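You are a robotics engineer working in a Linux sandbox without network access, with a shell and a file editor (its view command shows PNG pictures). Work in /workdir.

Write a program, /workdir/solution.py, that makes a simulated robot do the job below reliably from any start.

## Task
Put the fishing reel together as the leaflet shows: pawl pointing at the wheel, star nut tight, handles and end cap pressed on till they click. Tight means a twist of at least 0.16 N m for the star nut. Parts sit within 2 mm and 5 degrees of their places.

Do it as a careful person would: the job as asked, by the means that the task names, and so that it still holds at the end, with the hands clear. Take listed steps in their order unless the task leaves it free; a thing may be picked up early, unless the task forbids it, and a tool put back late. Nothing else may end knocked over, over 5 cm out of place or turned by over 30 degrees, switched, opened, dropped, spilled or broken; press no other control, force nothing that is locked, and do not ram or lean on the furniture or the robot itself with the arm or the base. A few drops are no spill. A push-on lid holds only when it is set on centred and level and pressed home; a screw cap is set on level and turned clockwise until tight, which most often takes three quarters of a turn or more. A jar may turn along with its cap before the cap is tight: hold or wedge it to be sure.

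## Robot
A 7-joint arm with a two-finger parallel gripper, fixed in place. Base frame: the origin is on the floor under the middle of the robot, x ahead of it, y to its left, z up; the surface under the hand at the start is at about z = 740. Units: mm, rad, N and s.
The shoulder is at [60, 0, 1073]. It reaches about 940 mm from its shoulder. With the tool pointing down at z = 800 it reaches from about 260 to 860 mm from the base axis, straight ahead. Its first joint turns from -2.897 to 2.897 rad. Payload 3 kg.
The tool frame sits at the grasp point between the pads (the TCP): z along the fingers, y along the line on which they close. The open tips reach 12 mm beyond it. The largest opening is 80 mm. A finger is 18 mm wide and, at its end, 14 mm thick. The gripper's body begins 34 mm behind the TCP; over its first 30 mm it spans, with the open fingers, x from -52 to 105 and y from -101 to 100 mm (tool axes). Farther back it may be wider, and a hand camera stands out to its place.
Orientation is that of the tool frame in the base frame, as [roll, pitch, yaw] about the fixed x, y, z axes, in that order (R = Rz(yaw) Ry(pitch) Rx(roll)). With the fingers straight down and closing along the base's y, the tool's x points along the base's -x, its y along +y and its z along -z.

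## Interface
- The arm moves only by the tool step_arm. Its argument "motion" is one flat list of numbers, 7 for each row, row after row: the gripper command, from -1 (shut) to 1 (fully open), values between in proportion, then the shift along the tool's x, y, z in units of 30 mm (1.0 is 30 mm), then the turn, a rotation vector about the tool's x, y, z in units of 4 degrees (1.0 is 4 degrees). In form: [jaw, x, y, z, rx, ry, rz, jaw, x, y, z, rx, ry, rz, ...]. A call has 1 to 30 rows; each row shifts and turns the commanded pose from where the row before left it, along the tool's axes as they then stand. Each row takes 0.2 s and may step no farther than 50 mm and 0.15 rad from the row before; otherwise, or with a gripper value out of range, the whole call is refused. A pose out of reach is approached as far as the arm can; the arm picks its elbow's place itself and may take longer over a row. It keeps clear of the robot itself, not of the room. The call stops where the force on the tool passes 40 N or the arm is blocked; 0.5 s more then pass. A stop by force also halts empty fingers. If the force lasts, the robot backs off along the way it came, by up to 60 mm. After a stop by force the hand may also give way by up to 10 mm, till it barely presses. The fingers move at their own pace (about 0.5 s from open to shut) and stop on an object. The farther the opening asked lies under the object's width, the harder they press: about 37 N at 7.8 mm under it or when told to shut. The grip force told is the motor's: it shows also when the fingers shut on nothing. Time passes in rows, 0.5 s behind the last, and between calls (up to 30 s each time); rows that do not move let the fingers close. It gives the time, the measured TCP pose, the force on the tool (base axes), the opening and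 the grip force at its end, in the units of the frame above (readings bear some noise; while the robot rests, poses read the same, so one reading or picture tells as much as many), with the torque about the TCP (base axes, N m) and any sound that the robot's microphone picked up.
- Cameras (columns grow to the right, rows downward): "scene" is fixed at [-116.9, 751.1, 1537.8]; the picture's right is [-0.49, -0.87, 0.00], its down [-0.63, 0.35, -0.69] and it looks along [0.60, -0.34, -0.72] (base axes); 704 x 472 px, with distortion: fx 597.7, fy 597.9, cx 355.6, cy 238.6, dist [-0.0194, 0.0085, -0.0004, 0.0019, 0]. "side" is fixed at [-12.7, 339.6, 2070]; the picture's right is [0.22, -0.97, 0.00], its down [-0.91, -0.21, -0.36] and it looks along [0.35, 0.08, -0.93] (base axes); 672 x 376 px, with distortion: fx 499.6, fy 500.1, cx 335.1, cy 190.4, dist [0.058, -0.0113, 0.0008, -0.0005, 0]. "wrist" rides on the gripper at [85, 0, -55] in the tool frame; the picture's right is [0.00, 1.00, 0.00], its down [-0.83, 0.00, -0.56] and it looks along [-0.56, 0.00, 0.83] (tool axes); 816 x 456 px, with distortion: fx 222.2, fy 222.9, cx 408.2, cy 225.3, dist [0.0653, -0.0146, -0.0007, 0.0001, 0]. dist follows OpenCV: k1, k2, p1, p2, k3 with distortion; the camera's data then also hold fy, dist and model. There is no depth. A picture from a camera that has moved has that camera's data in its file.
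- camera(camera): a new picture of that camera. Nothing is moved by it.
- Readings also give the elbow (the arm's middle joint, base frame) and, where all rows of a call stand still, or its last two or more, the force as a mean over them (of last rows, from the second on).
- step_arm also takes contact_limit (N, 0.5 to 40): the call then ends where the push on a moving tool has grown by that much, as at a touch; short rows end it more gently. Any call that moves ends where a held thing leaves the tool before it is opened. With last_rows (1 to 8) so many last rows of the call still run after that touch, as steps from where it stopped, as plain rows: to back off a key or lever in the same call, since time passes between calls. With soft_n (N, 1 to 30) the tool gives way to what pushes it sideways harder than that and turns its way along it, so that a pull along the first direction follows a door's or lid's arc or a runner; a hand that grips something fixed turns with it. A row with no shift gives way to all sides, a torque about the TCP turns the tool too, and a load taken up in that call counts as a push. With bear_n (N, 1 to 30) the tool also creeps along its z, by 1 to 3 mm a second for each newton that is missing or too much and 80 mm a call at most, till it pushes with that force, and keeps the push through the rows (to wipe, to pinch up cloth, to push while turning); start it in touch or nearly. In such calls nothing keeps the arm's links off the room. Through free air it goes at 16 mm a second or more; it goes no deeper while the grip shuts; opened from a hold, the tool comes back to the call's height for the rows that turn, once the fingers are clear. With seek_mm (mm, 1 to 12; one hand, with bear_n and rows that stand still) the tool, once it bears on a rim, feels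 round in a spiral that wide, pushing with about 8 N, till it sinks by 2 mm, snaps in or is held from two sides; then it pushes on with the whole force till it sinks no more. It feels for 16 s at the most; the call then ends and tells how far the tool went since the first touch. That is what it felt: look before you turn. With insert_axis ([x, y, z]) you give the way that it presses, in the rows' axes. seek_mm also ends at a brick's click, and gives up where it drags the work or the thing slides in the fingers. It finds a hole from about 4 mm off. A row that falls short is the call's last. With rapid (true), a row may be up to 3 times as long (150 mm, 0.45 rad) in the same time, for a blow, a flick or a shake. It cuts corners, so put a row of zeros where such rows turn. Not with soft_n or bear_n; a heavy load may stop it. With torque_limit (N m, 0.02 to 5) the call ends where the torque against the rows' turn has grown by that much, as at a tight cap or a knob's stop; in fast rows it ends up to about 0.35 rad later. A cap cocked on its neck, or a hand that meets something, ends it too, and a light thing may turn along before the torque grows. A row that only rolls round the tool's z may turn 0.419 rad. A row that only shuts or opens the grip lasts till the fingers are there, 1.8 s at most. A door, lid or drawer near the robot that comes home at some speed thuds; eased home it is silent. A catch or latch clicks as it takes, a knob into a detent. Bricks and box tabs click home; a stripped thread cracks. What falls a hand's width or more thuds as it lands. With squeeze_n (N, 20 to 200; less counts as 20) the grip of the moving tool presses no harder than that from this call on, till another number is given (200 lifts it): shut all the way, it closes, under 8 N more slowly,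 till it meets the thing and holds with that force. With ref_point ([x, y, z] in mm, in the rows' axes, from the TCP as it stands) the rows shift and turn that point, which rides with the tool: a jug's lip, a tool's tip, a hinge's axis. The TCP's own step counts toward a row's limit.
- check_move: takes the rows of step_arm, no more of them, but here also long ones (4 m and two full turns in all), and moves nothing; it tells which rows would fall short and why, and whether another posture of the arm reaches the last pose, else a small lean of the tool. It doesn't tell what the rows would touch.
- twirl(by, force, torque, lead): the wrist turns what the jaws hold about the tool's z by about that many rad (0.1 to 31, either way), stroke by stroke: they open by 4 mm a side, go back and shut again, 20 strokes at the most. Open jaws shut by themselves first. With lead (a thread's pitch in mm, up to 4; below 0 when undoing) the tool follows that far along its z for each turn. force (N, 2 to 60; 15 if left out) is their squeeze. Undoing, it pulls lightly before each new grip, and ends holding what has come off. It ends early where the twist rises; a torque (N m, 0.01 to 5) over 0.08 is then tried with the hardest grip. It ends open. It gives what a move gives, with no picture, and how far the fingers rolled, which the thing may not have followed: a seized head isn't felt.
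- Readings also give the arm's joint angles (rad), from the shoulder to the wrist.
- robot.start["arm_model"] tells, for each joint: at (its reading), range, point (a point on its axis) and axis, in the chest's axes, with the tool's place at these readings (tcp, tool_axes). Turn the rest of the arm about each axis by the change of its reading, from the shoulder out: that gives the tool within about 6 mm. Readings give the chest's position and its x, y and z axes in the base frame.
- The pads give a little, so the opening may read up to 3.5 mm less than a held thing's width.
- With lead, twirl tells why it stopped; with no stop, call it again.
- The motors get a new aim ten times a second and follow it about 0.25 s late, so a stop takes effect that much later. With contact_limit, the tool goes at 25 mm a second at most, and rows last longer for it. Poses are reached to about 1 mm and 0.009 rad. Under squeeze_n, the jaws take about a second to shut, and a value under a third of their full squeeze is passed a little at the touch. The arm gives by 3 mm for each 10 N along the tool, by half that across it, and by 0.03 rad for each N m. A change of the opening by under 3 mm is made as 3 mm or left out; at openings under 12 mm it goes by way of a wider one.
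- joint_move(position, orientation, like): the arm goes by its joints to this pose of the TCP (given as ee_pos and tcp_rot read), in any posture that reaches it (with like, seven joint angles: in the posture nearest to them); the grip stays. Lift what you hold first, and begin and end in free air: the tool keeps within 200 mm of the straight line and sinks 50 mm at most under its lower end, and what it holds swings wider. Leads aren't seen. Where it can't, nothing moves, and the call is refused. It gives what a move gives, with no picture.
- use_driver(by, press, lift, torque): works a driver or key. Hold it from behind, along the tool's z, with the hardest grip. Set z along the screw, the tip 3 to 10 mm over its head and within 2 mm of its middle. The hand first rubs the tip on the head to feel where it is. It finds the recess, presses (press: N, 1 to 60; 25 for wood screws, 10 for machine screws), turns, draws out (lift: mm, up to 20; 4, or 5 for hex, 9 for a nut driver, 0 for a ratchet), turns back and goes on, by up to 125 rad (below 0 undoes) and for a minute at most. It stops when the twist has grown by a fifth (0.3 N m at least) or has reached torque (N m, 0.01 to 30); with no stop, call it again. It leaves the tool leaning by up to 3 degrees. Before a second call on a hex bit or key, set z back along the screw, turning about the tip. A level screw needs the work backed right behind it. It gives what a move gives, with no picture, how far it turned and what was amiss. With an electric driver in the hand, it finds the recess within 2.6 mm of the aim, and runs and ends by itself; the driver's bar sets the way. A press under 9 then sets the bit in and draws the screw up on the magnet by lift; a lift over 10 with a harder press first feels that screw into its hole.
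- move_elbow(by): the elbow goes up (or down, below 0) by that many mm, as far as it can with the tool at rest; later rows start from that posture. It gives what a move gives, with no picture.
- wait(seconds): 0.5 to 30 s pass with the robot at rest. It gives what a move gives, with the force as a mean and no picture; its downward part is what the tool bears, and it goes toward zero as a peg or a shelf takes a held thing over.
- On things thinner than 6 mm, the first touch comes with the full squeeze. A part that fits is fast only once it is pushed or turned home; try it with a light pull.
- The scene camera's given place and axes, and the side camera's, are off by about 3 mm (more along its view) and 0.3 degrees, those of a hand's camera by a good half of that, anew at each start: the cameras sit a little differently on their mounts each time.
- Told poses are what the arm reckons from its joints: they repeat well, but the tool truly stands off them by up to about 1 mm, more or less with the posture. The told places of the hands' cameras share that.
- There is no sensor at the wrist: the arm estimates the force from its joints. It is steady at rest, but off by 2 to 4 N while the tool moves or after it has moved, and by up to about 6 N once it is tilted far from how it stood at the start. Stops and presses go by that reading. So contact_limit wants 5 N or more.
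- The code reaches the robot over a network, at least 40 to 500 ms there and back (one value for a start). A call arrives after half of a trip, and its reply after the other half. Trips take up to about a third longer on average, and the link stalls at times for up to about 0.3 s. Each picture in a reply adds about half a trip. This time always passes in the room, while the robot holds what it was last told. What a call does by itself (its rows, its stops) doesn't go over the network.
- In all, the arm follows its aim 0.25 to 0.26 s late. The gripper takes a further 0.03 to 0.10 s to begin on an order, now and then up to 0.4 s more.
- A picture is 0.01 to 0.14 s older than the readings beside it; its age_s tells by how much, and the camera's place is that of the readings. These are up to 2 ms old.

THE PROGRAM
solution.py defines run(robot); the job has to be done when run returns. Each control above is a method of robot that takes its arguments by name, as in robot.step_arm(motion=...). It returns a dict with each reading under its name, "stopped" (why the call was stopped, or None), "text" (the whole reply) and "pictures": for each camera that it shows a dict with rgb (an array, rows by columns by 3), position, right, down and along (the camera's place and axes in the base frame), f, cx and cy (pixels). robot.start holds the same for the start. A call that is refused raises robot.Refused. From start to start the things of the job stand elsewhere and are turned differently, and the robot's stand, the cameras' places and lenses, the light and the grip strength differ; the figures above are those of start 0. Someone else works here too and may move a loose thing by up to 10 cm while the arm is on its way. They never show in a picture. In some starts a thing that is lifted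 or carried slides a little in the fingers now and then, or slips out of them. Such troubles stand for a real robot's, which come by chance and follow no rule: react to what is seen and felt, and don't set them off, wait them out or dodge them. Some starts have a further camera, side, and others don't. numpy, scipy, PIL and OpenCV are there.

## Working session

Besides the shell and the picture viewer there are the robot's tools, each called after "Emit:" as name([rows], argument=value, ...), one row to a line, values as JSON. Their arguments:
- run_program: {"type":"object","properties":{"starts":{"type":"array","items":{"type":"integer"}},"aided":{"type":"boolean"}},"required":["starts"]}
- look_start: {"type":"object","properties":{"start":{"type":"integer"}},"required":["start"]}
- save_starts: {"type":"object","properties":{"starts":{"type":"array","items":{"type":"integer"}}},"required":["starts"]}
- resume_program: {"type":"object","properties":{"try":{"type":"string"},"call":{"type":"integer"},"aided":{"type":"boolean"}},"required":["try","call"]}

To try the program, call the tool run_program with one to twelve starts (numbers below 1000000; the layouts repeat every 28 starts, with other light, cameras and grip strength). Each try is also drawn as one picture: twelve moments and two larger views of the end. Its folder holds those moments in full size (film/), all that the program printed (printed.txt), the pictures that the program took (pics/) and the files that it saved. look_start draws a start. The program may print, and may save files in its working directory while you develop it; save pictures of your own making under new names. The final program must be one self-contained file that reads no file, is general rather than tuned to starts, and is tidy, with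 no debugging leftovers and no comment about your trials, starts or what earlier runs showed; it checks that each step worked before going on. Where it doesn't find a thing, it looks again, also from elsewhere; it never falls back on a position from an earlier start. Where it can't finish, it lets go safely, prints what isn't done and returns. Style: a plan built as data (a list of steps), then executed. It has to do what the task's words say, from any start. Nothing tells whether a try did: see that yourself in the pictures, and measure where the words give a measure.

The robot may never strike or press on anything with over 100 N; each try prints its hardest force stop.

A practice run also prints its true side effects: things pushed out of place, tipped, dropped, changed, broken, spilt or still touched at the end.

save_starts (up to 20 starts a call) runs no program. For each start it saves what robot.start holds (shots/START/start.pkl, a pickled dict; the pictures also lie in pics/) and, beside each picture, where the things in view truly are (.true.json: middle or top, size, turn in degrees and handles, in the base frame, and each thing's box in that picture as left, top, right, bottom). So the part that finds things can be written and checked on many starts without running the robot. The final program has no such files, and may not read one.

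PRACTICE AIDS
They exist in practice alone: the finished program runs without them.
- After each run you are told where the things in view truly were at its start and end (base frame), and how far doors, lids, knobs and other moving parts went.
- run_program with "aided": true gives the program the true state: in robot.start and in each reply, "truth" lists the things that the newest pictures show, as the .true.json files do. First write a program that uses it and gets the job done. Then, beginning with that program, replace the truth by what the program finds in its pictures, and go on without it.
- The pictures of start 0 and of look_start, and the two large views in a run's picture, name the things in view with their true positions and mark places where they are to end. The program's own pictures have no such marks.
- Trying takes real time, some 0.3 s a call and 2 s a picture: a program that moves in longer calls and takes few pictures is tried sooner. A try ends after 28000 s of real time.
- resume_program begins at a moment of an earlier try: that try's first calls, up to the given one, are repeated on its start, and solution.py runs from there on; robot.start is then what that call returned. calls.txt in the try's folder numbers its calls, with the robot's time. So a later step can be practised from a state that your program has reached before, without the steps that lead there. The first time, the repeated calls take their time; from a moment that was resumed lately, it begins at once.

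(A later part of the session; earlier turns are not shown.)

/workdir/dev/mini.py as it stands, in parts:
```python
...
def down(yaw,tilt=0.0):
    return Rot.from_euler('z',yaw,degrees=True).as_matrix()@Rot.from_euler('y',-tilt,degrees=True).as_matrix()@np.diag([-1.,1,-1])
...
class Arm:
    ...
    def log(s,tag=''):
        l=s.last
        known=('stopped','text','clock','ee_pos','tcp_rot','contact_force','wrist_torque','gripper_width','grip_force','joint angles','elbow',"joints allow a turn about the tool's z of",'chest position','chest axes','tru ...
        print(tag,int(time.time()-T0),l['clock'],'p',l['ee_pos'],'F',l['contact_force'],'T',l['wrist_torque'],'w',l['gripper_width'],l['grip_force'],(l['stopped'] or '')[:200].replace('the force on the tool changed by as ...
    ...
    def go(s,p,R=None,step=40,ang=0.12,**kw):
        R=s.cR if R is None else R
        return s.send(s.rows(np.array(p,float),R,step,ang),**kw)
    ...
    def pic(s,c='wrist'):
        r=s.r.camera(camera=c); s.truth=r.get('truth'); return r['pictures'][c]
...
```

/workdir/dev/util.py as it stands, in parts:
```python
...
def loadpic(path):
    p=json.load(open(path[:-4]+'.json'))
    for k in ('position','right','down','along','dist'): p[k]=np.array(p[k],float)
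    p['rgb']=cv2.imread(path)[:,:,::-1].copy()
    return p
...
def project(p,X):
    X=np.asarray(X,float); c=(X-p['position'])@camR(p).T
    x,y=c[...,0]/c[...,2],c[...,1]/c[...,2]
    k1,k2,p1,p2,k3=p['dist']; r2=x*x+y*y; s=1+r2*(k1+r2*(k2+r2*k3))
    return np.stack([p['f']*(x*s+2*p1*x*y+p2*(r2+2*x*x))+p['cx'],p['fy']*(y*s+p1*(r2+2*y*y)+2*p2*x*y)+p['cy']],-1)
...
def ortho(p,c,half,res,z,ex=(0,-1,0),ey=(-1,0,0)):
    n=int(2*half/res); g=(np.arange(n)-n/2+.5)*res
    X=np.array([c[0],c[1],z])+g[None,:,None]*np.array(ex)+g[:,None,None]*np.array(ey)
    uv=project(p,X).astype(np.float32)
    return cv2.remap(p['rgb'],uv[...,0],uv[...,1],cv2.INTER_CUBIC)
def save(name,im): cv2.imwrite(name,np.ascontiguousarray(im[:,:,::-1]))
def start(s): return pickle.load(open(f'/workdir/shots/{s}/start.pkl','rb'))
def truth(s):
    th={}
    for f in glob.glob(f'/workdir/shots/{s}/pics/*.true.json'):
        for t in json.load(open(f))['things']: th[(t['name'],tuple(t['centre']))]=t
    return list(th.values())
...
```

View /workdir/viz/a.png

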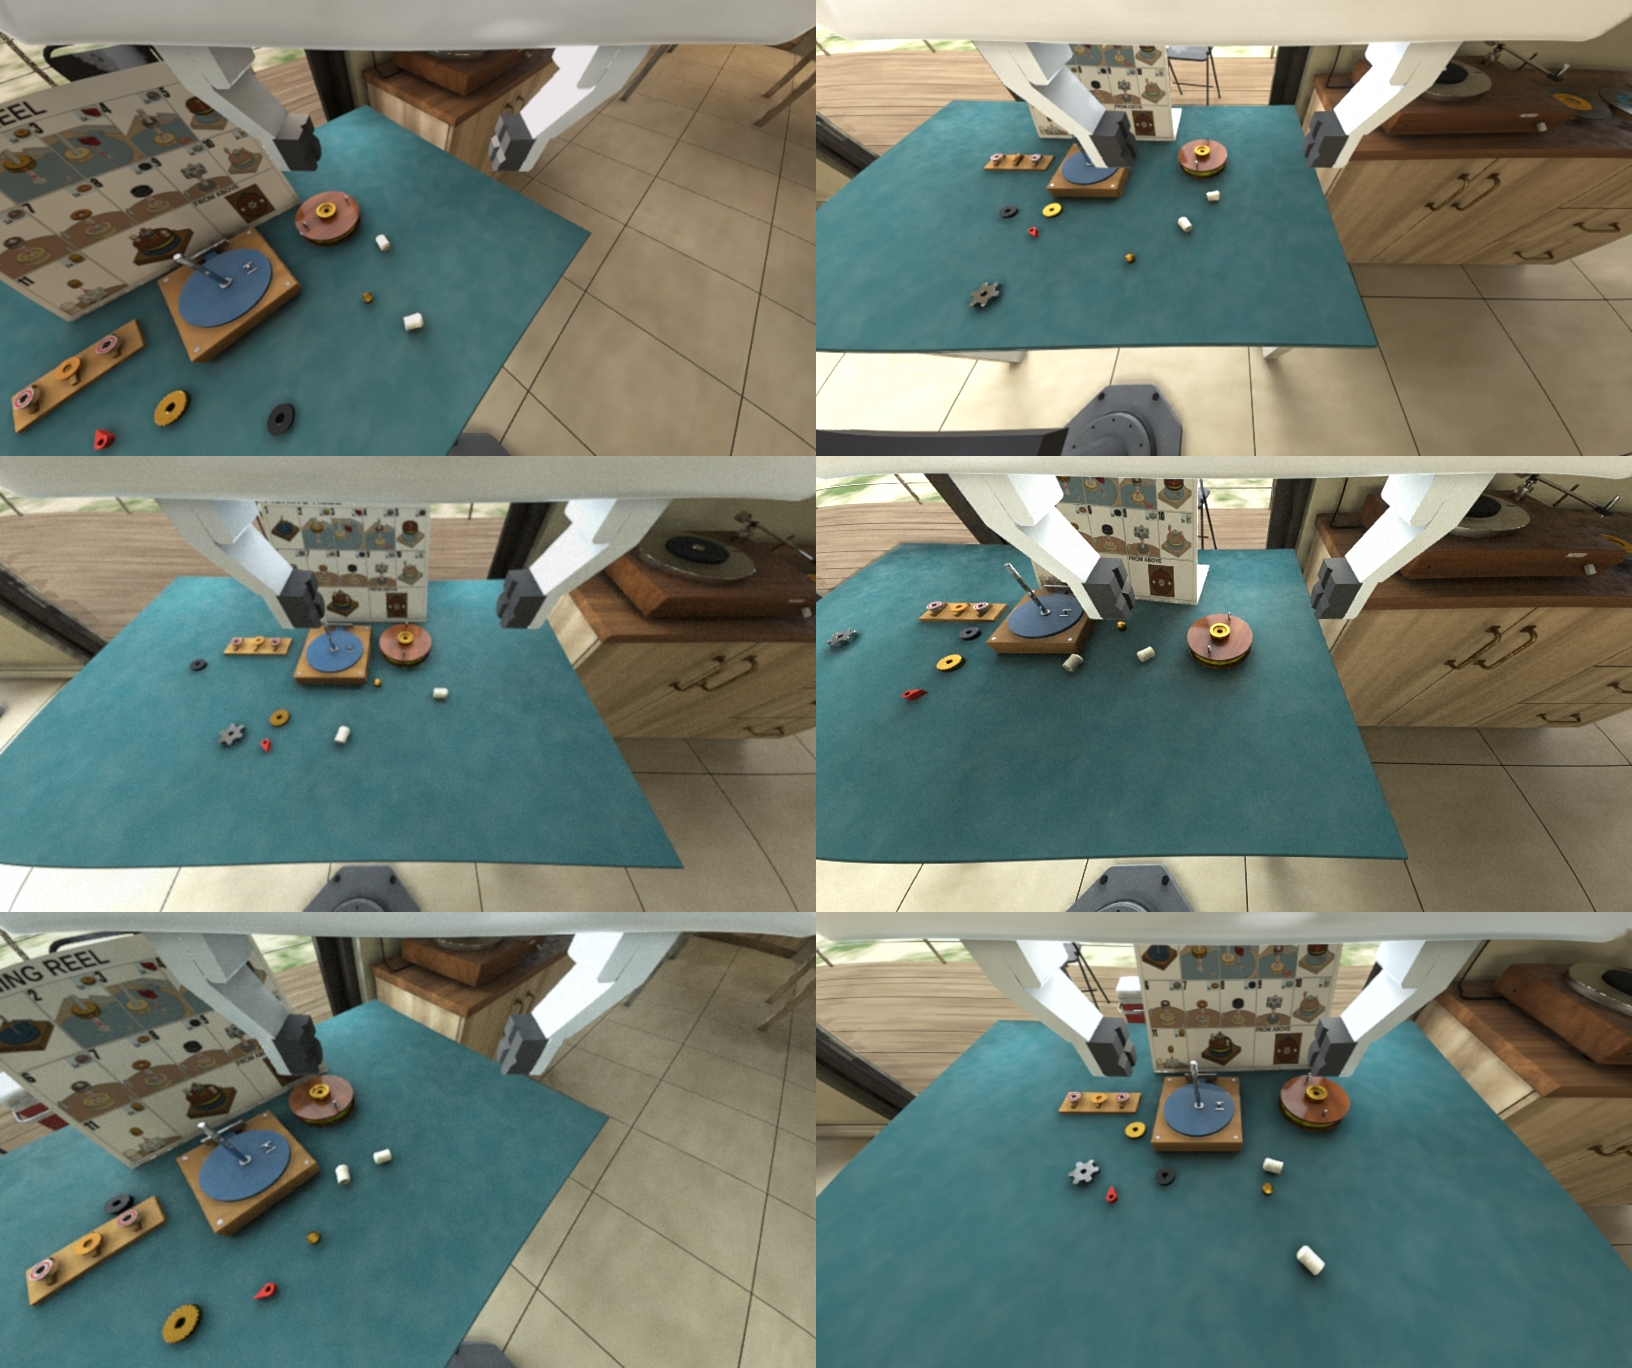

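```bash
cd /workdir; cat > dev/t2.py <<'E'
import sys; sys.path.insert(0,'dev')
from util import *
L=lambda n: loadpic(f'runs/004_start27/pics/{n:03d}_wrist.png')
items=[(46,(645,200),750),(46,(646,119),753),(51,(506,68),752),(55,(437,178),749),(60,(574,-88),753),(65,(561,-232),751),(36,(740,140),763),(36,(740,190),759)]
ims=[]
for n,c,z in items:
    p=L(n); im=ortho(p,c,32,0.16,z); print(n,p['position'].round(),p['along'].round(2))
    for k in range(-30,31,10):
        q=int(200+k/0.16); im[q,::8]=255; im[::8,q]=255
    ims.append(im)
save('viz/a.png',np.vstack([np.hstack(ims[:4]),np.hstack(ims[4:])]))
E
python3 dev/t2.py
```

```text
46 [566. 158. 861.] [ 0.56  0.   -0.83]
46 [566. 158. 861.] [ 0.56  0.   -0.83]
51 [433.  67. 853.] [ 0.56 -0.   -0.83]
55 [365. 177. 852.] [ 0.56  0.01 -0.83]
60 [496. -88. 860.] [ 0.56 -0.01 -0.83]
65 [ 471. -232.  842.] [ 0.7   0.   -0.72]
36 [656. 189. 879.] [ 0.56  0.01 -0.83]
36 [656. 189. 879.] [ 0.56  0.01 -0.83]
```

View /workdir/viz/a.png

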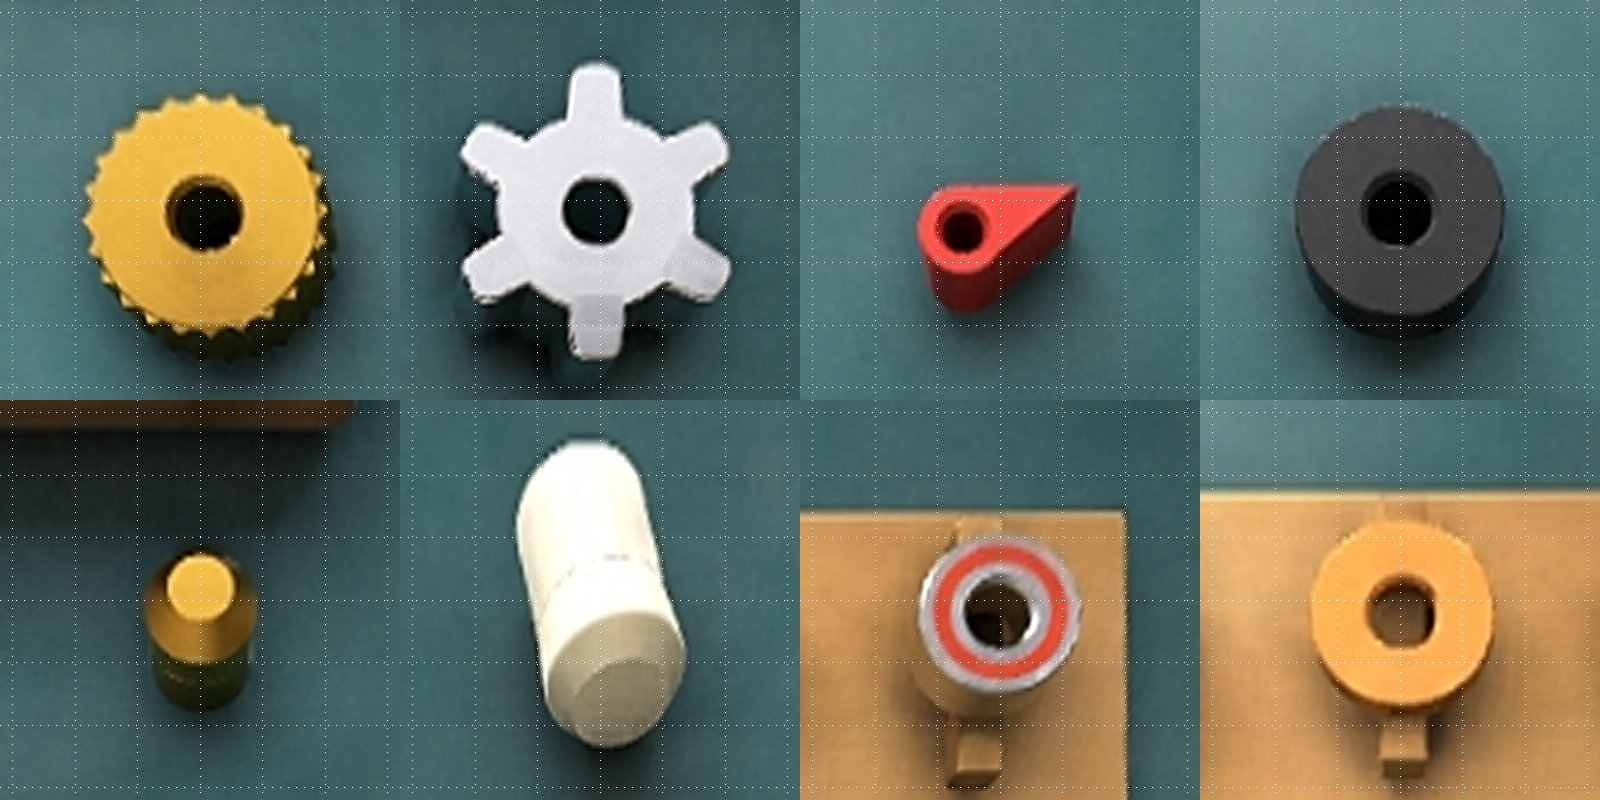

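```bash
cd /workdir; cat > dev/e11.py <<'E'
def run(robot):
    a=Arm(robot)
    T=robot.start['truth']; T=T['things'] if isinstance(T,dict) else T
    w=[t for t in T if 'washer' in t['name'] or 'bearing' in t['name']][0]
    yaw=round((w['yaw']+90)/45)*45 if abs(((w['yaw']+90+180)%360)-180)<60 else 0
    az0=np.degrees(np.arctan2(w['centre'][1],w['centre'][0]))-18
    for d in (-24,0,24):
        az=az0+d; r=470
        a.go([r*np.cos(np.radians(az)),r*np.sin(np.radians(az)),1030],down(az,-15),step=48,ang=0.14); a.pic()
E
cat dev/mini.py dev/e11.py > solution.py
```

```text
(no output)
```

Emit:
run_program(starts=[0,1,2,3,4,5,6,7,8,9,10,11], aided=true)

```text
start 0: the program ran to its end; ended at 8 s after 6 calls; force stops 0; side effects: none; picture: runs/017_start0/film.png
truly, at the start (base frame, mm): toothed click wheel middle [344.0, 559.0, 745.0], turned 113.0 degrees; ball bearing middle [354.0, 764.0, 759.0], turned -45.0 degrees; wooden spool middle [682.0, 402.0, 763.0], turned -46.0 degrees; ball bearing middle [424.0, 693.0, 759.0], turned -45.0 degrees; leather drag washer middle [393.0, 733.0, 757.0], turned -39.0 degrees; black drag collar middle [328.0, 401.0, 744.0], turned -135.0 degrees; red pawl middle [312.0, 633.0, 746.0], turned -130.0 degrees; star nut middle [196.0, 414.0, 746.0], turned 111.0 degrees; brass end cap middle [496.0, 296.0, 749.0], turned -105.0 degrees; cream handle middle [615.0, 274.0, 751.0], turned 30.0 degrees; cream handle middle [453.0, 209.0, 751.0], turned 105.0 degrees
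truly, at the end (base frame, mm): toothed click wheel middle [344.0, 559.0, 745.0], turned 113.0 degrees; ball bearing middle [354.0, 764.0, 759.0], turned -45.0 degrees; wooden spool middle [682.0, 402.0, 763.0], turned -46.0 degrees; ball bearing middle [424.0, 693.0, 759.0], turned -45.0 degrees; leather drag washer middle [393.0, 733.0, 757.0], turned -39.0 degrees; black drag collar middle [328.0, 401.0, 744.0], turned -135.0 degrees; red pawl middle [312.0, 633.0, 746.0], turned -130.0 degrees; star nut middle [196.0, 414.0, 746.0], turned 111.0 degrees; brass end cap middle [496.0, 296.0, 749.0], turned -105.0 degrees; cream handle middle [615.0, 274.0, 751.0], turned 30.0 degrees; cream handle middle [453.0, 209.0, 751.0], turned 105.0 degrees

start 1: the program ran to its end; ended at 8 s after 6 calls; force stops 0; side effects: none; picture: runs/017_start1/film.png
truly, at the start (base frame, mm): toothed click wheel middle [569.0, 392.0, 745.0], turned -112.0 degrees; ball bearing middle [690.0, 490.0, 759.0], turned -90.0 degrees; wooden spool middle [725.0, -114.0, 763.0], turned 103.0 degrees; ball bearing middle [690.0, 390.0, 759.0], turned -90.0 degrees; leather drag washer middle [706.0, 441.0, 757.0], turned -90.0 degrees; black drag collar middle [482.0, 523.0, 744.0], turned 165.0 degrees; red pawl middle [498.0, 398.0, 746.0], turned -152.0 degrees; star nut middle [575.0, 467.0, 746.0], turned -7.0 degrees; brass end cap middle [555.0, 48.0, 749.0], turned 21.0 degrees; cream handle middle [474.0, 4.0, 751.0], turned 88.0 degrees; cream handle middle [422.0, 36.0, 751.0], turned -161.0 degrees
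truly, at the end (base frame, mm): toothed click wheel middle [569.0, 392.0, 745.0], turned -112.0 degrees; ball bearing middle [690.0, 490.0, 759.0], turned -90.0 degrees; wooden spool middle [725.0, -114.0, 763.0], turned 103.0 degrees; ball bearing middle [690.0, 390.0, 759.0], turned -90.0 degrees; leather drag washer middle [706.0, 441.0, 757.0], turned -90.0 degrees; black drag collar middle [482.0, 523.0, 744.0], turned 165.0 degrees; red pawl middle [498.0, 398.0, 746.0], turned -152.0 degrees; star nut middle [575.0, 467.0, 746.0], turned -7.0 degrees; brass end cap middle [555.0, 48.0, 749.0], turned 21.0 degrees; cream handle middle [474.0, 4.0, 751.0], turned 88.0 degrees; cream handle middle [422.0, 36.0, 751.0], turned -161.0 degrees

start 2: the program ran to its end; ended at 9 s after 6 calls; force stops 0; side effects: none; picture: runs/017_start2/film.png
truly, at the start (base frame, mm): toothed click wheel middle [421.0, 534.0, 745.0], turned 89.0 degrees; ball bearing middle [424.0, 693.0, 759.0], turned -45.0 degrees; wooden spool middle [774.0, 266.0, 763.0], turned 158.0 degrees; ball bearing middle [495.0, 622.0, 759.0], turned -45.0 degrees; leather drag washer middle [459.0, 664.0, 756.0], turned -54.0 degrees; black drag collar middle [346.0, 465.0, 744.0], turned -167.0 degrees; red pawl middle [517.0, 362.0, 746.0], turned 91.0 degrees; star nut middle [296.0, 533.0, 746.0], turned -22.0 degrees; brass end cap middle [415.0, 398.0, 749.0], turned -11.0 degrees; cream handle middle [460.0, 260.0, 751.0], turned 120.0 degrees; cream handle middle [559.0, 145.0, 751.0], turned 87.0 degrees
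truly, at the end (base frame, mm): toothed click wheel middle [421.0, 534.0, 745.0], turned 89.0 degrees; ball bearing middle [424.0, 693.0, 759.0], turned -45.0 degrees; wooden spool middle [774.0, 266.0, 763.0], turned 158.0 degrees; ball bearing middle [495.0, 622.0, 759.0], turned -45.0 degrees; leather drag washer middle [459.0, 664.0, 756.0], turned -54.0 degrees; black drag collar middle [346.0, 465.0, 744.0], turned -167.0 degrees; red pawl middle [517.0, 362.0, 746.0], turned 91.0 degrees; star nut middle [296.0, 533.0, 746.0], turned -22.0 degrees; brass end cap middle [415.0, 398.0, 749.0], turned -11.0 degrees; cream handle middle [460.0, 260.0, 751.0], turned 120.0 degrees; cream handle middle [559.0, 145.0, 751.0], turned 87.0 degrees

start 3: the program ran to its end; ended at 8 s after 6 calls; force stops 0; side effects: none; picture: runs/017_start3/film.png
truly, at the start (base frame, mm): toothed click wheel middle [566.0, 31.0, 745.0], turned 7.0 degrees; ball bearing middle [740.0, 240.0, 759.0], turned -90.0 degrees; wooden spool middle [756.0, -323.0, 763.0], turned 166.0 degrees; ball bearing middle [740.0, 140.0, 759.0], turned -90.0 degrees; leather drag washer middle [746.0, 195.0, 757.0], turned -101.0 degrees; black drag collar middle [562.0, 130.0, 744.0], turned -153.0 degrees; red pawl middle [500.0, 43.0, 746.0], turned 41.0 degrees; star nut middle [361.0, 62.0, 746.0], turned 89.0 degrees; brass end cap middle [434.0, -184.0, 749.0], turned 21.0 degrees; cream handle middle [521.0, -292.0, 751.0], turned -142.0 degrees; cream handle middle [611.0, -357.0, 751.0], turned 102.0 degrees
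truly, at the end (base frame, mm): toothed click wheel middle [566.0, 31.0, 745.0], turned 7.0 degrees; ball bearing middle [740.0, 240.0, 759.0], turned -90.0 degrees; wooden spool middle [756.0, -323.0, 763.0], turned 166.0 degrees; ball bearing middle [740.0, 140.0, 759.0], turned -90.0 degrees; leather drag washer middle [746.0, 195.0, 757.0], turned -101.0 degrees; black drag collar middle [562.0, 130.0, 744.0], turned -153.0 degrees; red pawl middle [500.0, 43.0, 746.0], turned 41.0 degrees; star nut middle [361.0, 62.0, 746.0], turned 89.0 degrees; brass end cap middle [434.0, -184.0, 749.0], turned 21.0 degrees; cream handle middle [521.0, -292.0, 751.0], turned -142.0 degrees; cream handle middle [611.0, -357.0, 751.0], turned 102.0 degrees

start 4: the program ran to its end; ended at 6 s after 6 calls; force stops 0; side effects: none; picture: runs/017_start4/film.png
truly, at the start (base frame, mm): toothed click wheel middle [340.0, 649.0, 745.0], turned -111.0 degrees; ball bearing middle [354.0, 764.0, 759.0], turned -45.0 degrees; wooden spool middle [697.0, 450.0, 763.0], turned -59.0 degrees; ball bearing middle [424.0, 693.0, 759.0], turned -45.0 degrees; leather drag washer middle [397.0, 734.0, 757.0], turned -41.0 degrees; black drag collar middle [342.0, 471.0, 744.0], turned 96.0 degrees; red pawl middle [278.0, 437.0, 746.0], turned 71.0 degrees; star nut middle [253.0, 808.0, 746.0], turned 146.0 degrees; brass end cap middle [566.0, 338.0, 749.0], turned 167.0 degrees; cream handle middle [482.0, 247.0, 751.0], turned 77.0 degrees; cream handle middle [614.0, 366.0, 751.0], turned 128.0 degrees
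truly, at the end (base frame, mm): toothed click wheel middle [340.0, 649.0, 745.0], turned -111.0 degrees; ball bearing middle [354.0, 764.0, 759.0], turned -45.0 degrees; wooden spool middle [697.0, 450.0, 763.0], turned -59.0 degrees; ball bearing middle [424.0, 693.0, 759.0], turned -45.0 degrees; leather drag washer middle [397.0, 734.0, 757.0], turned -41.0 degrees; black drag collar middle [342.0, 471.0, 744.0], turned 96.0 degrees; red pawl middle [278.0, 437.0, 746.0], turned 71.0 degrees; star nut middle [253.0, 808.0, 746.0], turned 146.0 degrees; brass end cap middle [566.0, 338.0, 749.0], turned 167.0 degrees; cream handle middle [482.0, 247.0, 751.0], turned 77.0 degrees; cream handle middle [614.0, 366.0, 751.0], turned 128.0 degrees

start 5: the program ran to its end; ended at 7 s after 6 calls; force stops 0; side effects: none; picture: runs/017_start5/film.png
truly, at the start (base frame, mm): toothed click wheel middle [712.0, 249.0, 745.0], turned -58.0 degrees; ball bearing middle [790.0, 390.0, 759.0], turned -90.0 degrees; wooden spool middle [783.0, -123.0, 763.0], turned -175.0 degrees; ball bearing middle [790.0, 290.0, 759.0], turned -90.0 degrees; leather drag washer middle [790.0, 340.0, 757.0], turned -90.0 degrees; black drag collar middle [610.0, 175.0, 744.0], turned 147.0 degrees; red pawl middle [577.0, 258.0, 746.0], turned -164.0 degrees; star nut middle [617.0, 316.0, 746.0], turned -18.0 degrees; brass end cap middle [583.0, -6.0, 749.0], turned 164.0 degrees; cream handle middle [627.0, -19.0, 751.0], turned -106.0 degrees; cream handle middle [479.0, -52.0, 751.0], turned -136.0 degrees
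truly, at the end (base frame, mm): toothed click wheel middle [712.0, 249.0, 745.0], turned -58.0 degrees; ball bearing middle [790.0, 390.0, 759.0], turned -90.0 degrees; wooden spool middle [783.0, -123.0, 763.0], turned -175.0 degrees; ball bearing middle [790.0, 290.0, 759.0], turned -90.0 degrees; leather drag washer middle [790.0, 340.0, 757.0], turned -90.0 degrees; black drag collar middle [610.0, 175.0, 744.0], turned 147.0 degrees; red pawl middle [577.0, 258.0, 746.0], turned -164.0 degrees; star nut middle [617.0, 316.0, 746.0], turned -18.0 degrees; brass end cap middle [583.0, -6.0, 749.0], turned 164.0 degrees; cream handle middle [627.0, -19.0, 751.0], turned -106.0 degrees; cream handle middle [479.0, -52.0, 751.0], turned -136.0 degrees

start 6: the program ran to its end; ended at 6 s after 6 calls; force stops 0; side effects: none; picture: runs/017_start6/film.png
truly, at the start (base frame, mm): toothed click wheel middle [420.0, 573.0, 745.0], turned 75.0 degrees; ball bearing middle [424.0, 693.0, 759.0], turned -45.0 degrees; wooden spool middle [725.0, 328.0, 763.0], turned 126.0 degrees; ball bearing middle [495.0, 622.0, 759.0], turned -45.0 degrees; leather drag washer middle [472.0, 663.0, 757.0], turned -43.0 degrees; black drag collar middle [341.0, 625.0, 744.0], turned 9.0 degrees; red pawl middle [432.0, 289.0, 746.0], turned -110.0 degrees; star nut middle [291.0, 416.0, 746.0], turned 5.0 degrees; brass end cap middle [507.0, 359.0, 749.0], turned 166.0 degrees; cream handle middle [553.0, 188.0, 751.0], turned -106.0 degrees; cream handle middle [615.0, 211.0, 751.0], turned 96.0 degrees
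truly, at the end (base frame, mm): toothed click wheel middle [420.0, 573.0, 745.0], turned 75.0 degrees; ball bearing middle [424.0, 693.0, 759.0], turned -45.0 degrees; wooden spool middle [725.0, 328.0, 763.0], turned 126.0 degrees; ball bearing middle [495.0, 622.0, 759.0], turned -45.0 degrees; leather drag washer middle [472.0, 663.0, 757.0], turned -43.0 degrees; black drag collar middle [341.0, 625.0, 744.0], turned 9.0 degrees; red pawl middle [432.0, 289.0, 746.0], turned -110.0 degrees; star nut middle [291.0, 416.0, 746.0], turned 5.0 degrees; brass end cap middle [507.0, 359.0, 749.0], turned 166.0 degrees; cream handle middle [553.0, 188.0, 751.0], turned -106.0 degrees; cream handle middle [615.0, 211.0, 751.0], turned 96.0 degrees

start 7: the program ran to its end; ended at 6 s after 6 calls; force stops 0; side effects: none; picture: runs/017_start7/film.png
truly, at the start (base frame, mm): toothed click wheel middle [505.0, 292.0, 745.0], turned -128.0 degrees; ball bearing middle [690.0, 390.0, 759.0], turned -90.0 degrees; wooden spool middle [382.0, 97.0, 763.0], turned -165.0 degrees; ball bearing middle [690.0, 290.0, 759.0], turned -90.0 degrees; leather drag washer middle [694.0, 342.0, 757.0], turned -91.0 degrees; black drag collar middle [572.0, 448.0, 744.0], turned 72.0 degrees; red pawl middle [413.0, 265.0, 746.0], turned 153.0 degrees; star nut middle [413.0, 448.0, 746.0], turned -64.0 degrees; brass end cap middle [513.0, -28.0, 749.0], turned -14.0 degrees; cream handle middle [541.0, -177.0, 751.0], turned -9.0 degrees; cream handle middle [658.0, -159.0, 751.0], turned -18.0 degrees
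truly, at the end (base frame, mm): toothed click wheel middle [505.0, 292.0, 745.0], turned -128.0 degrees; ball bearing middle [690.0, 390.0, 759.0], turned -90.0 degrees; wooden spool middle [382.0, 97.0, 763.0], turned -165.0 degrees; ball bearing middle [690.0, 290.0, 759.0], turned -90.0 degrees; leather drag washer middle [694.0, 342.0, 757.0], turned -91.0 degrees; black drag collar middle [572.0, 448.0, 744.0], turned 72.0 degrees; red pawl middle [413.0, 265.0, 746.0], turned 153.0 degrees; star nut middle [413.0, 448.0, 746.0], turned -64.0 degrees; brass end cap middle [513.0, -28.0, 749.0], turned -14.0 degrees; cream handle middle [541.0, -177.0, 751.0], turned -9.0 degrees; cream handle middle [658.0, -159.0, 751.0], turned -18.0 degrees

start 8: the program ran to its end; ended at 7 s after 6 calls; force stops 0; side effects: none; picture: runs/017_start8/film.png
truly, at the start (base frame, mm): toothed click wheel middle [457.0, 555.0, 745.0], turned -169.0 degrees; ball bearing middle [424.0, 693.0, 759.0], turned -45.0 degrees; wooden spool middle [767.0, 353.0, 763.0], turned 82.0 degrees; ball bearing middle [495.0, 622.0, 759.0], turned -45.0 degrees; leather drag washer middle [461.0, 661.0, 757.0], turned -47.0 degrees; black drag collar middle [354.0, 699.0, 744.0], turned 169.0 degrees; red pawl middle [276.0, 493.0, 746.0], turned 64.0 degrees; star nut middle [363.0, 480.0, 746.0], turned 128.0 degrees; brass end cap middle [497.0, 240.0, 749.0], turned 84.0 degrees; cream handle middle [431.0, 307.0, 751.0], turned 99.0 degrees; cream handle middle [618.0, 288.0, 751.0], turned 60.0 degrees
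truly, at the end (base frame, mm): toothed click wheel middle [457.0, 555.0, 745.0], turned -169.0 degrees; ball bearing middle [424.0, 693.0, 759.0], turned -45.0 degrees; wooden spool middle [767.0, 353.0, 763.0], turned 82.0 degrees; ball bearing middle [495.0, 622.0, 759.0], turned -45.0 degrees; leather drag washer middle [461.0, 661.0, 757.0], turned -47.0 degrees; black drag collar middle [354.0, 699.0, 744.0], turned 169.0 degrees; red pawl middle [276.0, 493.0, 746.0], turned 64.0 degrees; star nut middle [363.0, 480.0, 746.0], turned 128.0 degrees; brass end cap middle [497.0, 240.0, 749.0], turned 84.0 degrees; cream handle middle [431.0, 307.0, 751.0], turned 99.0 degrees; cream handle middle [618.0, 288.0, 751.0], turned 60.0 degrees

start 9: the program ran to its end; ended at 6 s after 6 calls; force stops 0; side effects: none; picture: runs/017_start9/film.png
truly, at the start (base frame, mm): toothed click wheel middle [521.0, 114.0, 745.0], turned -42.0 degrees; ball bearing middle [740.0, 290.0, 759.0], turned -90.0 degrees; wooden spool middle [739.0, -163.0, 763.0], turned -3.0 degrees; ball bearing middle [740.0, 190.0, 759.0], turned -90.0 degrees; leather drag washer middle [749.0, 238.0, 757.0], turned -81.0 degrees; black drag collar middle [673.0, 364.0, 744.0], turned 145.0 degrees; red pawl middle [457.0, 120.0, 746.0], turned 30.0 degrees; star nut middle [483.0, 197.0, 746.0], turned -103.0 degrees; brass end cap middle [614.0, -94.0, 749.0], turned -114.0 degrees; cream handle middle [478.0, -31.0, 751.0], turned 166.0 degrees; cream handle middle [582.0, -248.0, 751.0], turned 86.0 degrees
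truly, at the end (base frame, mm): toothed click wheel middle [521.0, 114.0, 745.0], turned -42.0 degrees; ball bearing middle [740.0, 290.0, 759.0], turned -90.0 degrees; wooden spool middle [739.0, -163.0, 763.0], turned -3.0 degrees; ball bearing middle [740.0, 190.0, 759.0], turned -90.0 degrees; leather drag washer middle [749.0, 238.0, 757.0], turned -81.0 degrees; black drag collar middle [673.0, 364.0, 744.0], turned 145.0 degrees; red pawl middle [457.0, 120.0, 746.0], turned 30.0 degrees; star nut middle [483.0, 197.0, 746.0], turned -103.0 degrees; brass end cap middle [614.0, -94.0, 749.0], turned -114.0 degrees; cream handle middle [478.0, -31.0, 751.0], turned 166.0 degrees; cream handle middle [582.0, -248.0, 751.0], turned 86.0 degrees

start 10: the program ran to its end; ended at 8 s after 6 calls; force stops 0; side effects: none; picture: runs/017_start10/film.png
truly, at the start (base frame, mm): toothed click wheel middle [311.0, 676.0, 745.0], turned 19.0 degrees; ball bearing middle [318.0, 799.0, 759.0], turned -45.0 degrees; wooden spool middle [709.0, 411.0, 763.0], turned 17.0 degrees; ball bearing middle [389.0, 728.0, 759.0], turned -45.0 degrees; leather drag washer middle [357.0, 766.0, 757.0], turned -42.0 degrees; black drag collar middle [253.0, 750.0, 744.0], turned 61.0 degrees; red pawl middle [319.0, 611.0, 746.0], turned 44.0 degrees; star nut middle [229.0, 625.0, 746.0], turned 27.0 degrees; brass end cap middle [573.0, 478.0, 749.0], turned -123.0 degrees; cream handle middle [496.0, 359.0, 751.0], turned 140.0 degrees; cream handle middle [551.0, 274.0, 751.0], turned -158.0 degrees
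truly, at the end (base frame, mm): toothed click wheel middle [311.0, 676.0, 745.0], turned 19.0 degrees; ball bearing middle [318.0, 799.0, 759.0], turned -45.0 degrees; wooden spool middle [709.0, 411.0, 763.0], turned 17.0 degrees; ball bearing middle [389.0, 728.0, 759.0], turned -45.0 degrees; leather drag washer middle [357.0, 766.0, 757.0], turned -42.0 degrees; black drag collar middle [253.0, 750.0, 744.0], turned 61.0 degrees; red pawl middle [319.0, 611.0, 746.0], turned 44.0 degrees; star nut middle [229.0, 625.0, 746.0], turned 27.0 degrees; brass end cap middle [573.0, 478.0, 749.0], turned -123.0 degrees; cream handle middle [496.0, 359.0, 751.0], turned 140.0 degrees; cream handle middle [551.0, 274.0, 751.0], turned -158.0 degrees

start 11: the program ran to its end; ended at 6 s after 6 calls; force stops 0; side effects: none; picture: runs/017_start11/film.png
truly, at the start (base frame, mm): toothed click wheel middle [484.0, 104.0, 745.0], turned -102.0 degrees; ball bearing middle [690.0, 290.0, 759.0], turned -90.0 degrees; wooden spool middle [580.0, -294.0, 763.0], turned -16.0 degrees; ball bearing middle [690.0, 190.0, 759.0], turned -90.0 degrees; leather drag washer middle [695.0, 246.0, 756.0], turned -90.0 degrees; black drag collar middle [521.0, 182.0, 744.0], turned 43.0 degrees; red pawl middle [385.0, 191.0, 746.0], turned 38.0 degrees; star nut middle [477.0, 310.0, 746.0], turned -147.0 degrees; brass end cap middle [649.0, -104.0, 749.0], turned 133.0 degrees; cream handle middle [526.0, -157.0, 751.0], turned -52.0 degrees; cream handle middle [442.0, -306.0, 751.0], turned 22.0 degrees
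truly, at the end (base frame, mm): toothed click wheel middle [484.0, 104.0, 745.0], turned -102.0 degrees; ball bearing middle [690.0, 290.0, 759.0], turned -90.0 degrees; wooden spool middle [580.0, -294.0, 763.0], turned -16.0 degrees; ball bearing middle [690.0, 190.0, 759.0], turned -90.0 degrees; leather drag washer middle [695.0, 246.0, 756.0], turned -90.0 degrees; black drag collar middle [521.0, 182.0, 744.0], turned 43.0 degrees; red pawl middle [385.0, 191.0, 746.0], turned 38.0 degrees; star nut middle [477.0, 310.0, 746.0], turned -147.0 degrees; brass end cap middle [649.0, -104.0, 749.0], turned 133.0 degrees; cream handle middle [526.0, -157.0, 751.0], turned -52.0 degrees; cream handle middle [442.0, -306.0, 751.0], turned 22.0 degrees
```

```bash
cd /workdir; ls runs | tail -12; ls runs/017*/pics
```

```text
017_start0
017_start1
017_start10
017_start11
017_start2
017_start3
017_start4
017_start5
017_start6
017_start7
017_start8
017_start9
runs/017_start0/pics:
000_scene.json
000_scene.png
000_side.json
000_side.png
000_wrist.json
000_wrist.png
002_wrist.json
002_wrist.png
004_wrist.json
004_wrist.png
007_wrist.json
007_wrist.png

runs/017_start1/pics:
000_scene.json
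000_scene.png
000_side.json
000_side.png
000_wrist.json
000_wrist.png
002_wrist.json
002_wrist.png
005_wrist.json
005_wrist.png
007_wrist.json
007_wrist.png

runs/017_start10/pics:
000_scene.json
000_scene.png
000_side.json
000_side.png
000_wrist.json
000_wrist.png
002_wrist.json
002_wrist.png
005_wrist.json
005_wrist.png
007_wrist.json
007_wrist.png

runs/017_start11/pics:
000_scene.json
000_scene.png
000_side.json
000_side.png
000_wrist.json
000_wrist.png
002_wrist.json
002_wrist.png
004_wrist.json
004_wrist.png
007_wrist.json
007_wrist.png

runs/017_start2/pics:
000_scene.json
000_scene.png
000_side.json
000_side.png
000_wrist.json
000_wrist.png
002_wrist.json
002_wrist.png
005_wrist.json
005_wrist.png
007_wrist.json
007_wrist.png

runs/017_start3/pics:
000_scene.json
000_scene.png
000_side.json
000_side.png
000_wrist.json
000_wrist.png
002_wrist.json
002_wrist.png
004_wrist.json
004_wrist.png
007_wrist.json
007_wrist.png

runs/017_start4/pics:
000_scene.json
000_scene.png
000_side.json
000_side.png
000_wrist.json
000_wrist.png
002_wrist.json
002_wrist.png
004_wrist.json
004_wrist.png
007_wrist.json
007_wrist.png

runs/017_start5/pics:
000_scene.json
000_scene.png
000_side.json
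000_side.png
000_wrist.json
000_wrist.png
002_wrist.json
002_wrist.png
004_wrist.json
004_wrist.png
007_wrist.json
007_wrist.png

runs/017_start6/pics:
000_scene.json
000_scene.png
000_side.json
000_side.png
000_wrist.json
000_wrist.png
002_wrist.json
002_wrist.png
004_wrist.json
004_wrist.png
007_wrist.json
007_wrist.png

runs/017_start7/pics:
000_scene.json
000_scene.png
000_side.json
000_side.png
000_wrist.json
000_wrist.png
002_wrist.json
002_wrist.png
004_wrist.json
004_wrist.png
007_wrist.json
007_wrist.png

runs/017_start8/pics:
000_scene.json
000_scene.png
000_side.json
000_side.png
000_wrist.json
000_wrist.png
002_wrist.json
002_wrist.png
004_wrist.json
004_wrist.png
007_wrist.json
007_wrist.png

runs/017_start9/pics:
000_scene.json
000_scene.png
000_side.json
000_side.png
000_wrist.json
000_wrist.png
002_wrist.json
002_wrist.png
004_wrist.json
004_wrist.png
007_wrist.json
007_wrist.png
```

```bash
cd /workdir; cat > dev/t3.py <<'E'
import sys; sys.path.insert(0,'dev')
from util import *
ims=[]
for s in (1,4,7):
    fs=sorted(glob.glob(f'runs/017_start{s}/pics/*wrist.png'))[1:]
    ims.append(np.hstack([cv2.imread(f)[::-1,::-1,::-1] for f in fs[:2]]))
save('viz/a.png',np.vstack(ims))
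for s in range(28):
    print(s,[(x['name'].split()[-1][:4],x['centre'][2],x['tilt']) for x in truth(s) if x['tilt']>2 and 'handle' not in x['name'] and 'leaf' not in x['name']],end=' | ')
E
python3 dev/t3.py
```

```text
0 [] | 1 [] | 2 [('wash', 756.0, 26)] | 3 [('wash', 757.0, 27)] | 4 [] | 5 [] | 6 [('wash', 757.0, 27)] | 7 [] | 8 [] | 9 [] | 10 [] | 11 [('wash', 756.0, 25)] | 12 [('wash', 757.0, 27)] | 13 [] | 14 [] | 15 [] | 16 [('bear', 758.0, 30)] | 17 [('wash', 756.0, 26)] | 18 [] | 19 [] | 20 [] | 21 [] | 22 [('bear', 758.0, 28), ('wash', 757.0, 27)] | 23 [] | 24 [] | 25 [] | 26 [('wash', 756.0, 25)] | 27 [] | 
```

View /workdir/viz/a.png

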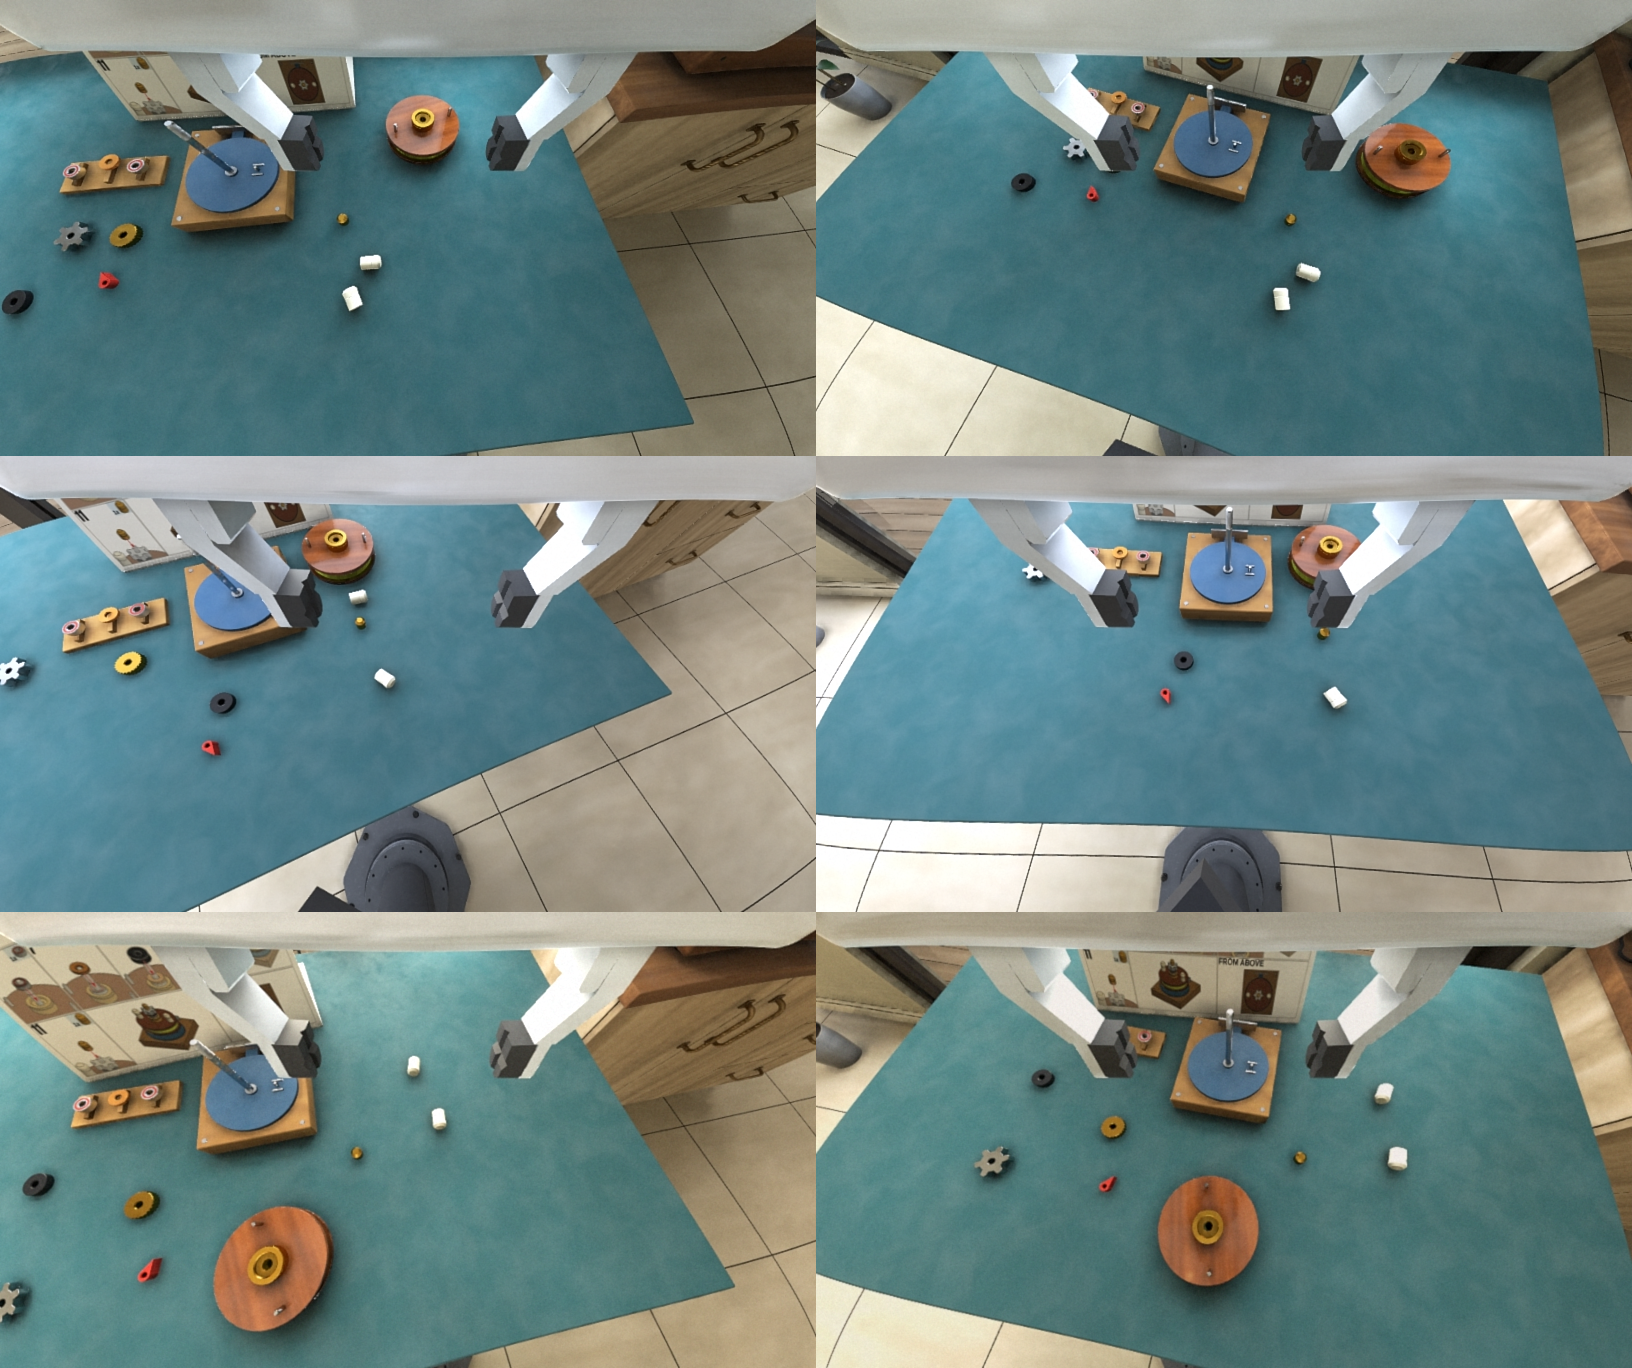

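```bash
cd /workdir; cat > dev/t4.py <<'E'
import sys; sys.path.insert(0,'dev')
from util import *
np.set_printoptions(precision=2,suppress=True,linewidth=150)
def feat(rgb):
    L=np.log(rgb.astype(np.float32)+8); return np.stack([L[...,0]-L[...,1],L[...,2]-L[...,1],L[...,1]],-1)
rad={'wheel':(12,10),'collar':(11.5,9),'pawl':(3,12),'nut':(11,13),'cap':(2,16),'handle':(3,20),'spool':(38,31),'washer':(10.5,19),'bearing':(10,23)}
out={k:[] for k in list(rad)+['plate','board']}; tabs=[]
for s in range(12):
    T=truth(s)
    for f in sorted(glob.glob(f'runs/017_start{s}/pics/*wrist.png'))[1:]:
        p=loadpic(f); F=feat(p['rgb'])
        c=np.mean([t['centre'] for t in T if 'leaf' not in t['name']],0)
        o=feat(ortho(p,c,250,5,740)).reshape(-1,3); tab=np.median(o[o[:,2]>2.2],0); palm=np.median(F[-25:,200:600].reshape(-1,3),0)
        tabs.append([*tab,*(tab-palm)])
        def samp(X):
            uv=project(p,X).round().astype(int)
            if uv.min()<0 or uv[:,0].max()>815 or uv[:,1].max()>280: return None
            return np.median(F[uv[:,1],uv[:,0]],0)-tab
        a=np.linspace(0,6.28,12,endpoint=False)
        for t in T:
            k=t['name'].split()[-1]
            if k in rad:
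                r,h=rad[k]; v=samp(np.c_[t['centre'][0]+r*np.cos(a),t['centre'][1]+r*np.sin(a),np.full(12,740+h)])
                if v is not None: out[k].append(v)
        b=[t for t in T if 'bearing' in t['name']]; b.sort(key=lambda t:t['centre'][1]); e=np.array(b[1]['centre'][:2])-b[0]['centre'][:2]; e=e/np.linalg.norm(e); ex=np.array([e[1],-e[0]])
        S=b[0]['centre'][:2]-170*e-40*ex
        for k,r,z in(('plate',55,776),('board',79,768)):
            v=samp(np.c_[S[0]+r*np.cos(a[:]),S[1]+r*np.sin(a),np.full(12,z)]+[0,0,0]) 
            v=samp((np.c_[S[0]+r*np.cos(a[:]),S[1]+r*np.sin(a),np.full(12,z)])[np.c_[np.cos(a),np.sin(a)]@ex<-.3])
            if v is not None: out[k].append(v)
tabs=np.array(tabs); print('table',tabs.mean(0),tabs.std(0),tabs.min(0),tabs.max(0))
for k,v in out.items():
    v=np.array(v); print(k,len(v),'mean',v.mean(0),'sd',v.std(0),'min',v.min(0),'max',v.max(0))
E
python3 dev/t4.py
```

```text
table [-0.37  0.02  4.81 -0.39  0.08 -0.46] [0.04 0.04 0.14 0.03 0.02 0.15] [-0.44 -0.04  4.52 -0.42  0.03 -0.77] [-0.27  0.1   5.08 -0.28  0.11 -0.26]
wheel 19 mean [ 0.61 -0.87  0.26] sd [0.1  0.11 0.3 ] min [ 0.37 -1.02 -0.13] max [ 0.7  -0.61  0.93]
collar 24 mean [ 0.35  0.   -0.49] sd [0.02 0.02 0.2 ] min [ 0.3  -0.02 -0.68] max [0.38 0.05 0.05]
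pawl 31 mean [ 1.31 -0.12 -0.35] sd [0.11 0.04 0.15] min [ 1.06 -0.17 -0.7 ] max [ 1.57 -0.03  0.03]
nut 27 mean [ 0.39 -0.07  0.31] sd [0.03 0.06 0.23] min [ 0.31 -0.14 -0.03] max [0.44 0.04 0.85]
cap 30 mean [ 0.57 -0.74 -0.03] sd [0.12 0.26 0.27] min [ 0.13 -1.17 -0.54] max [ 0.7  -0.08  0.5 ]
handle 61 mean [ 0.36 -0.04  0.73] sd [0.04 0.03 0.15] min [ 0.27 -0.1   0.32] max [0.44 0.03 1.04]
spool 5 mean [ 0.87 -0.47 -0.26] sd [0.04 0.07 0.09] min [ 0.8  -0.55 -0.38] max [ 0.92 -0.38 -0.12]
washer 3 mean [ 0.68 -0.6   0.31] sd [0.03 0.03 0.13] min [ 0.63 -0.64  0.22] max [ 0.71 -0.58  0.5 ]
bearing 9 mean [ 0.56 -0.04  0.3 ] sd [0.09 0.02 0.15] min [ 0.44 -0.06  0.09] max [ 0.67 -0.    0.54]
plate 5 mean [ 0.07  0.19 -0.  ] sd [0.03 0.01 0.03] min [ 0.03  0.18 -0.05] max [0.11 0.21 0.04]
board 6 mean [ 0.66 -0.47  0.  ] sd [0.02 0.01 0.04] min [ 0.63 -0.49 -0.06] max [ 0.67 -0.45  0.08]
```

```bash
cd /workdir; cat > dev/t2.py <<'E'
import sys; sys.path.insert(0,'dev')
from util import *
L=lambda n: loadpic(f'runs/004_start27/pics/{n:03d}_wrist.png')
ims=[]
for n,z in ((21,768),(26,768),(31,776)):
    p=L(n); im=ortho(p,(700,-30),120,0.45,z); print(n,p['position'].round(),p['along'].round(2))
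    for k in range(-100,101,20):
        q=int((120+k)/0.45); im[q,::8]=255; im[::8,q]=255
    ims.append(im)
row=np.hstack(ims)
f=np.hstack([cv2.resize(start(s)['pictures']['wrist']['rgb'][::-1,::-1][20:200,150:350],None,fx=row.shape[1]/400,fy=4,interpolation=cv2.INTER_CUBIC) for s in (3,33)])
f=f[:,:row.shape[1]]
save('viz/a.png',np.vstack([row[:,:f.shape[1]],f]))
E
python3 dev/t2.py
```

```text
21 [603. -40. 965.] [ 0.56 -0.   -0.83]
26 [551. -41. 898.] [ 0.86 -0.   -0.52]
31 [ 671. -165.  936.] [ 0.24  0.65 -0.72]
```

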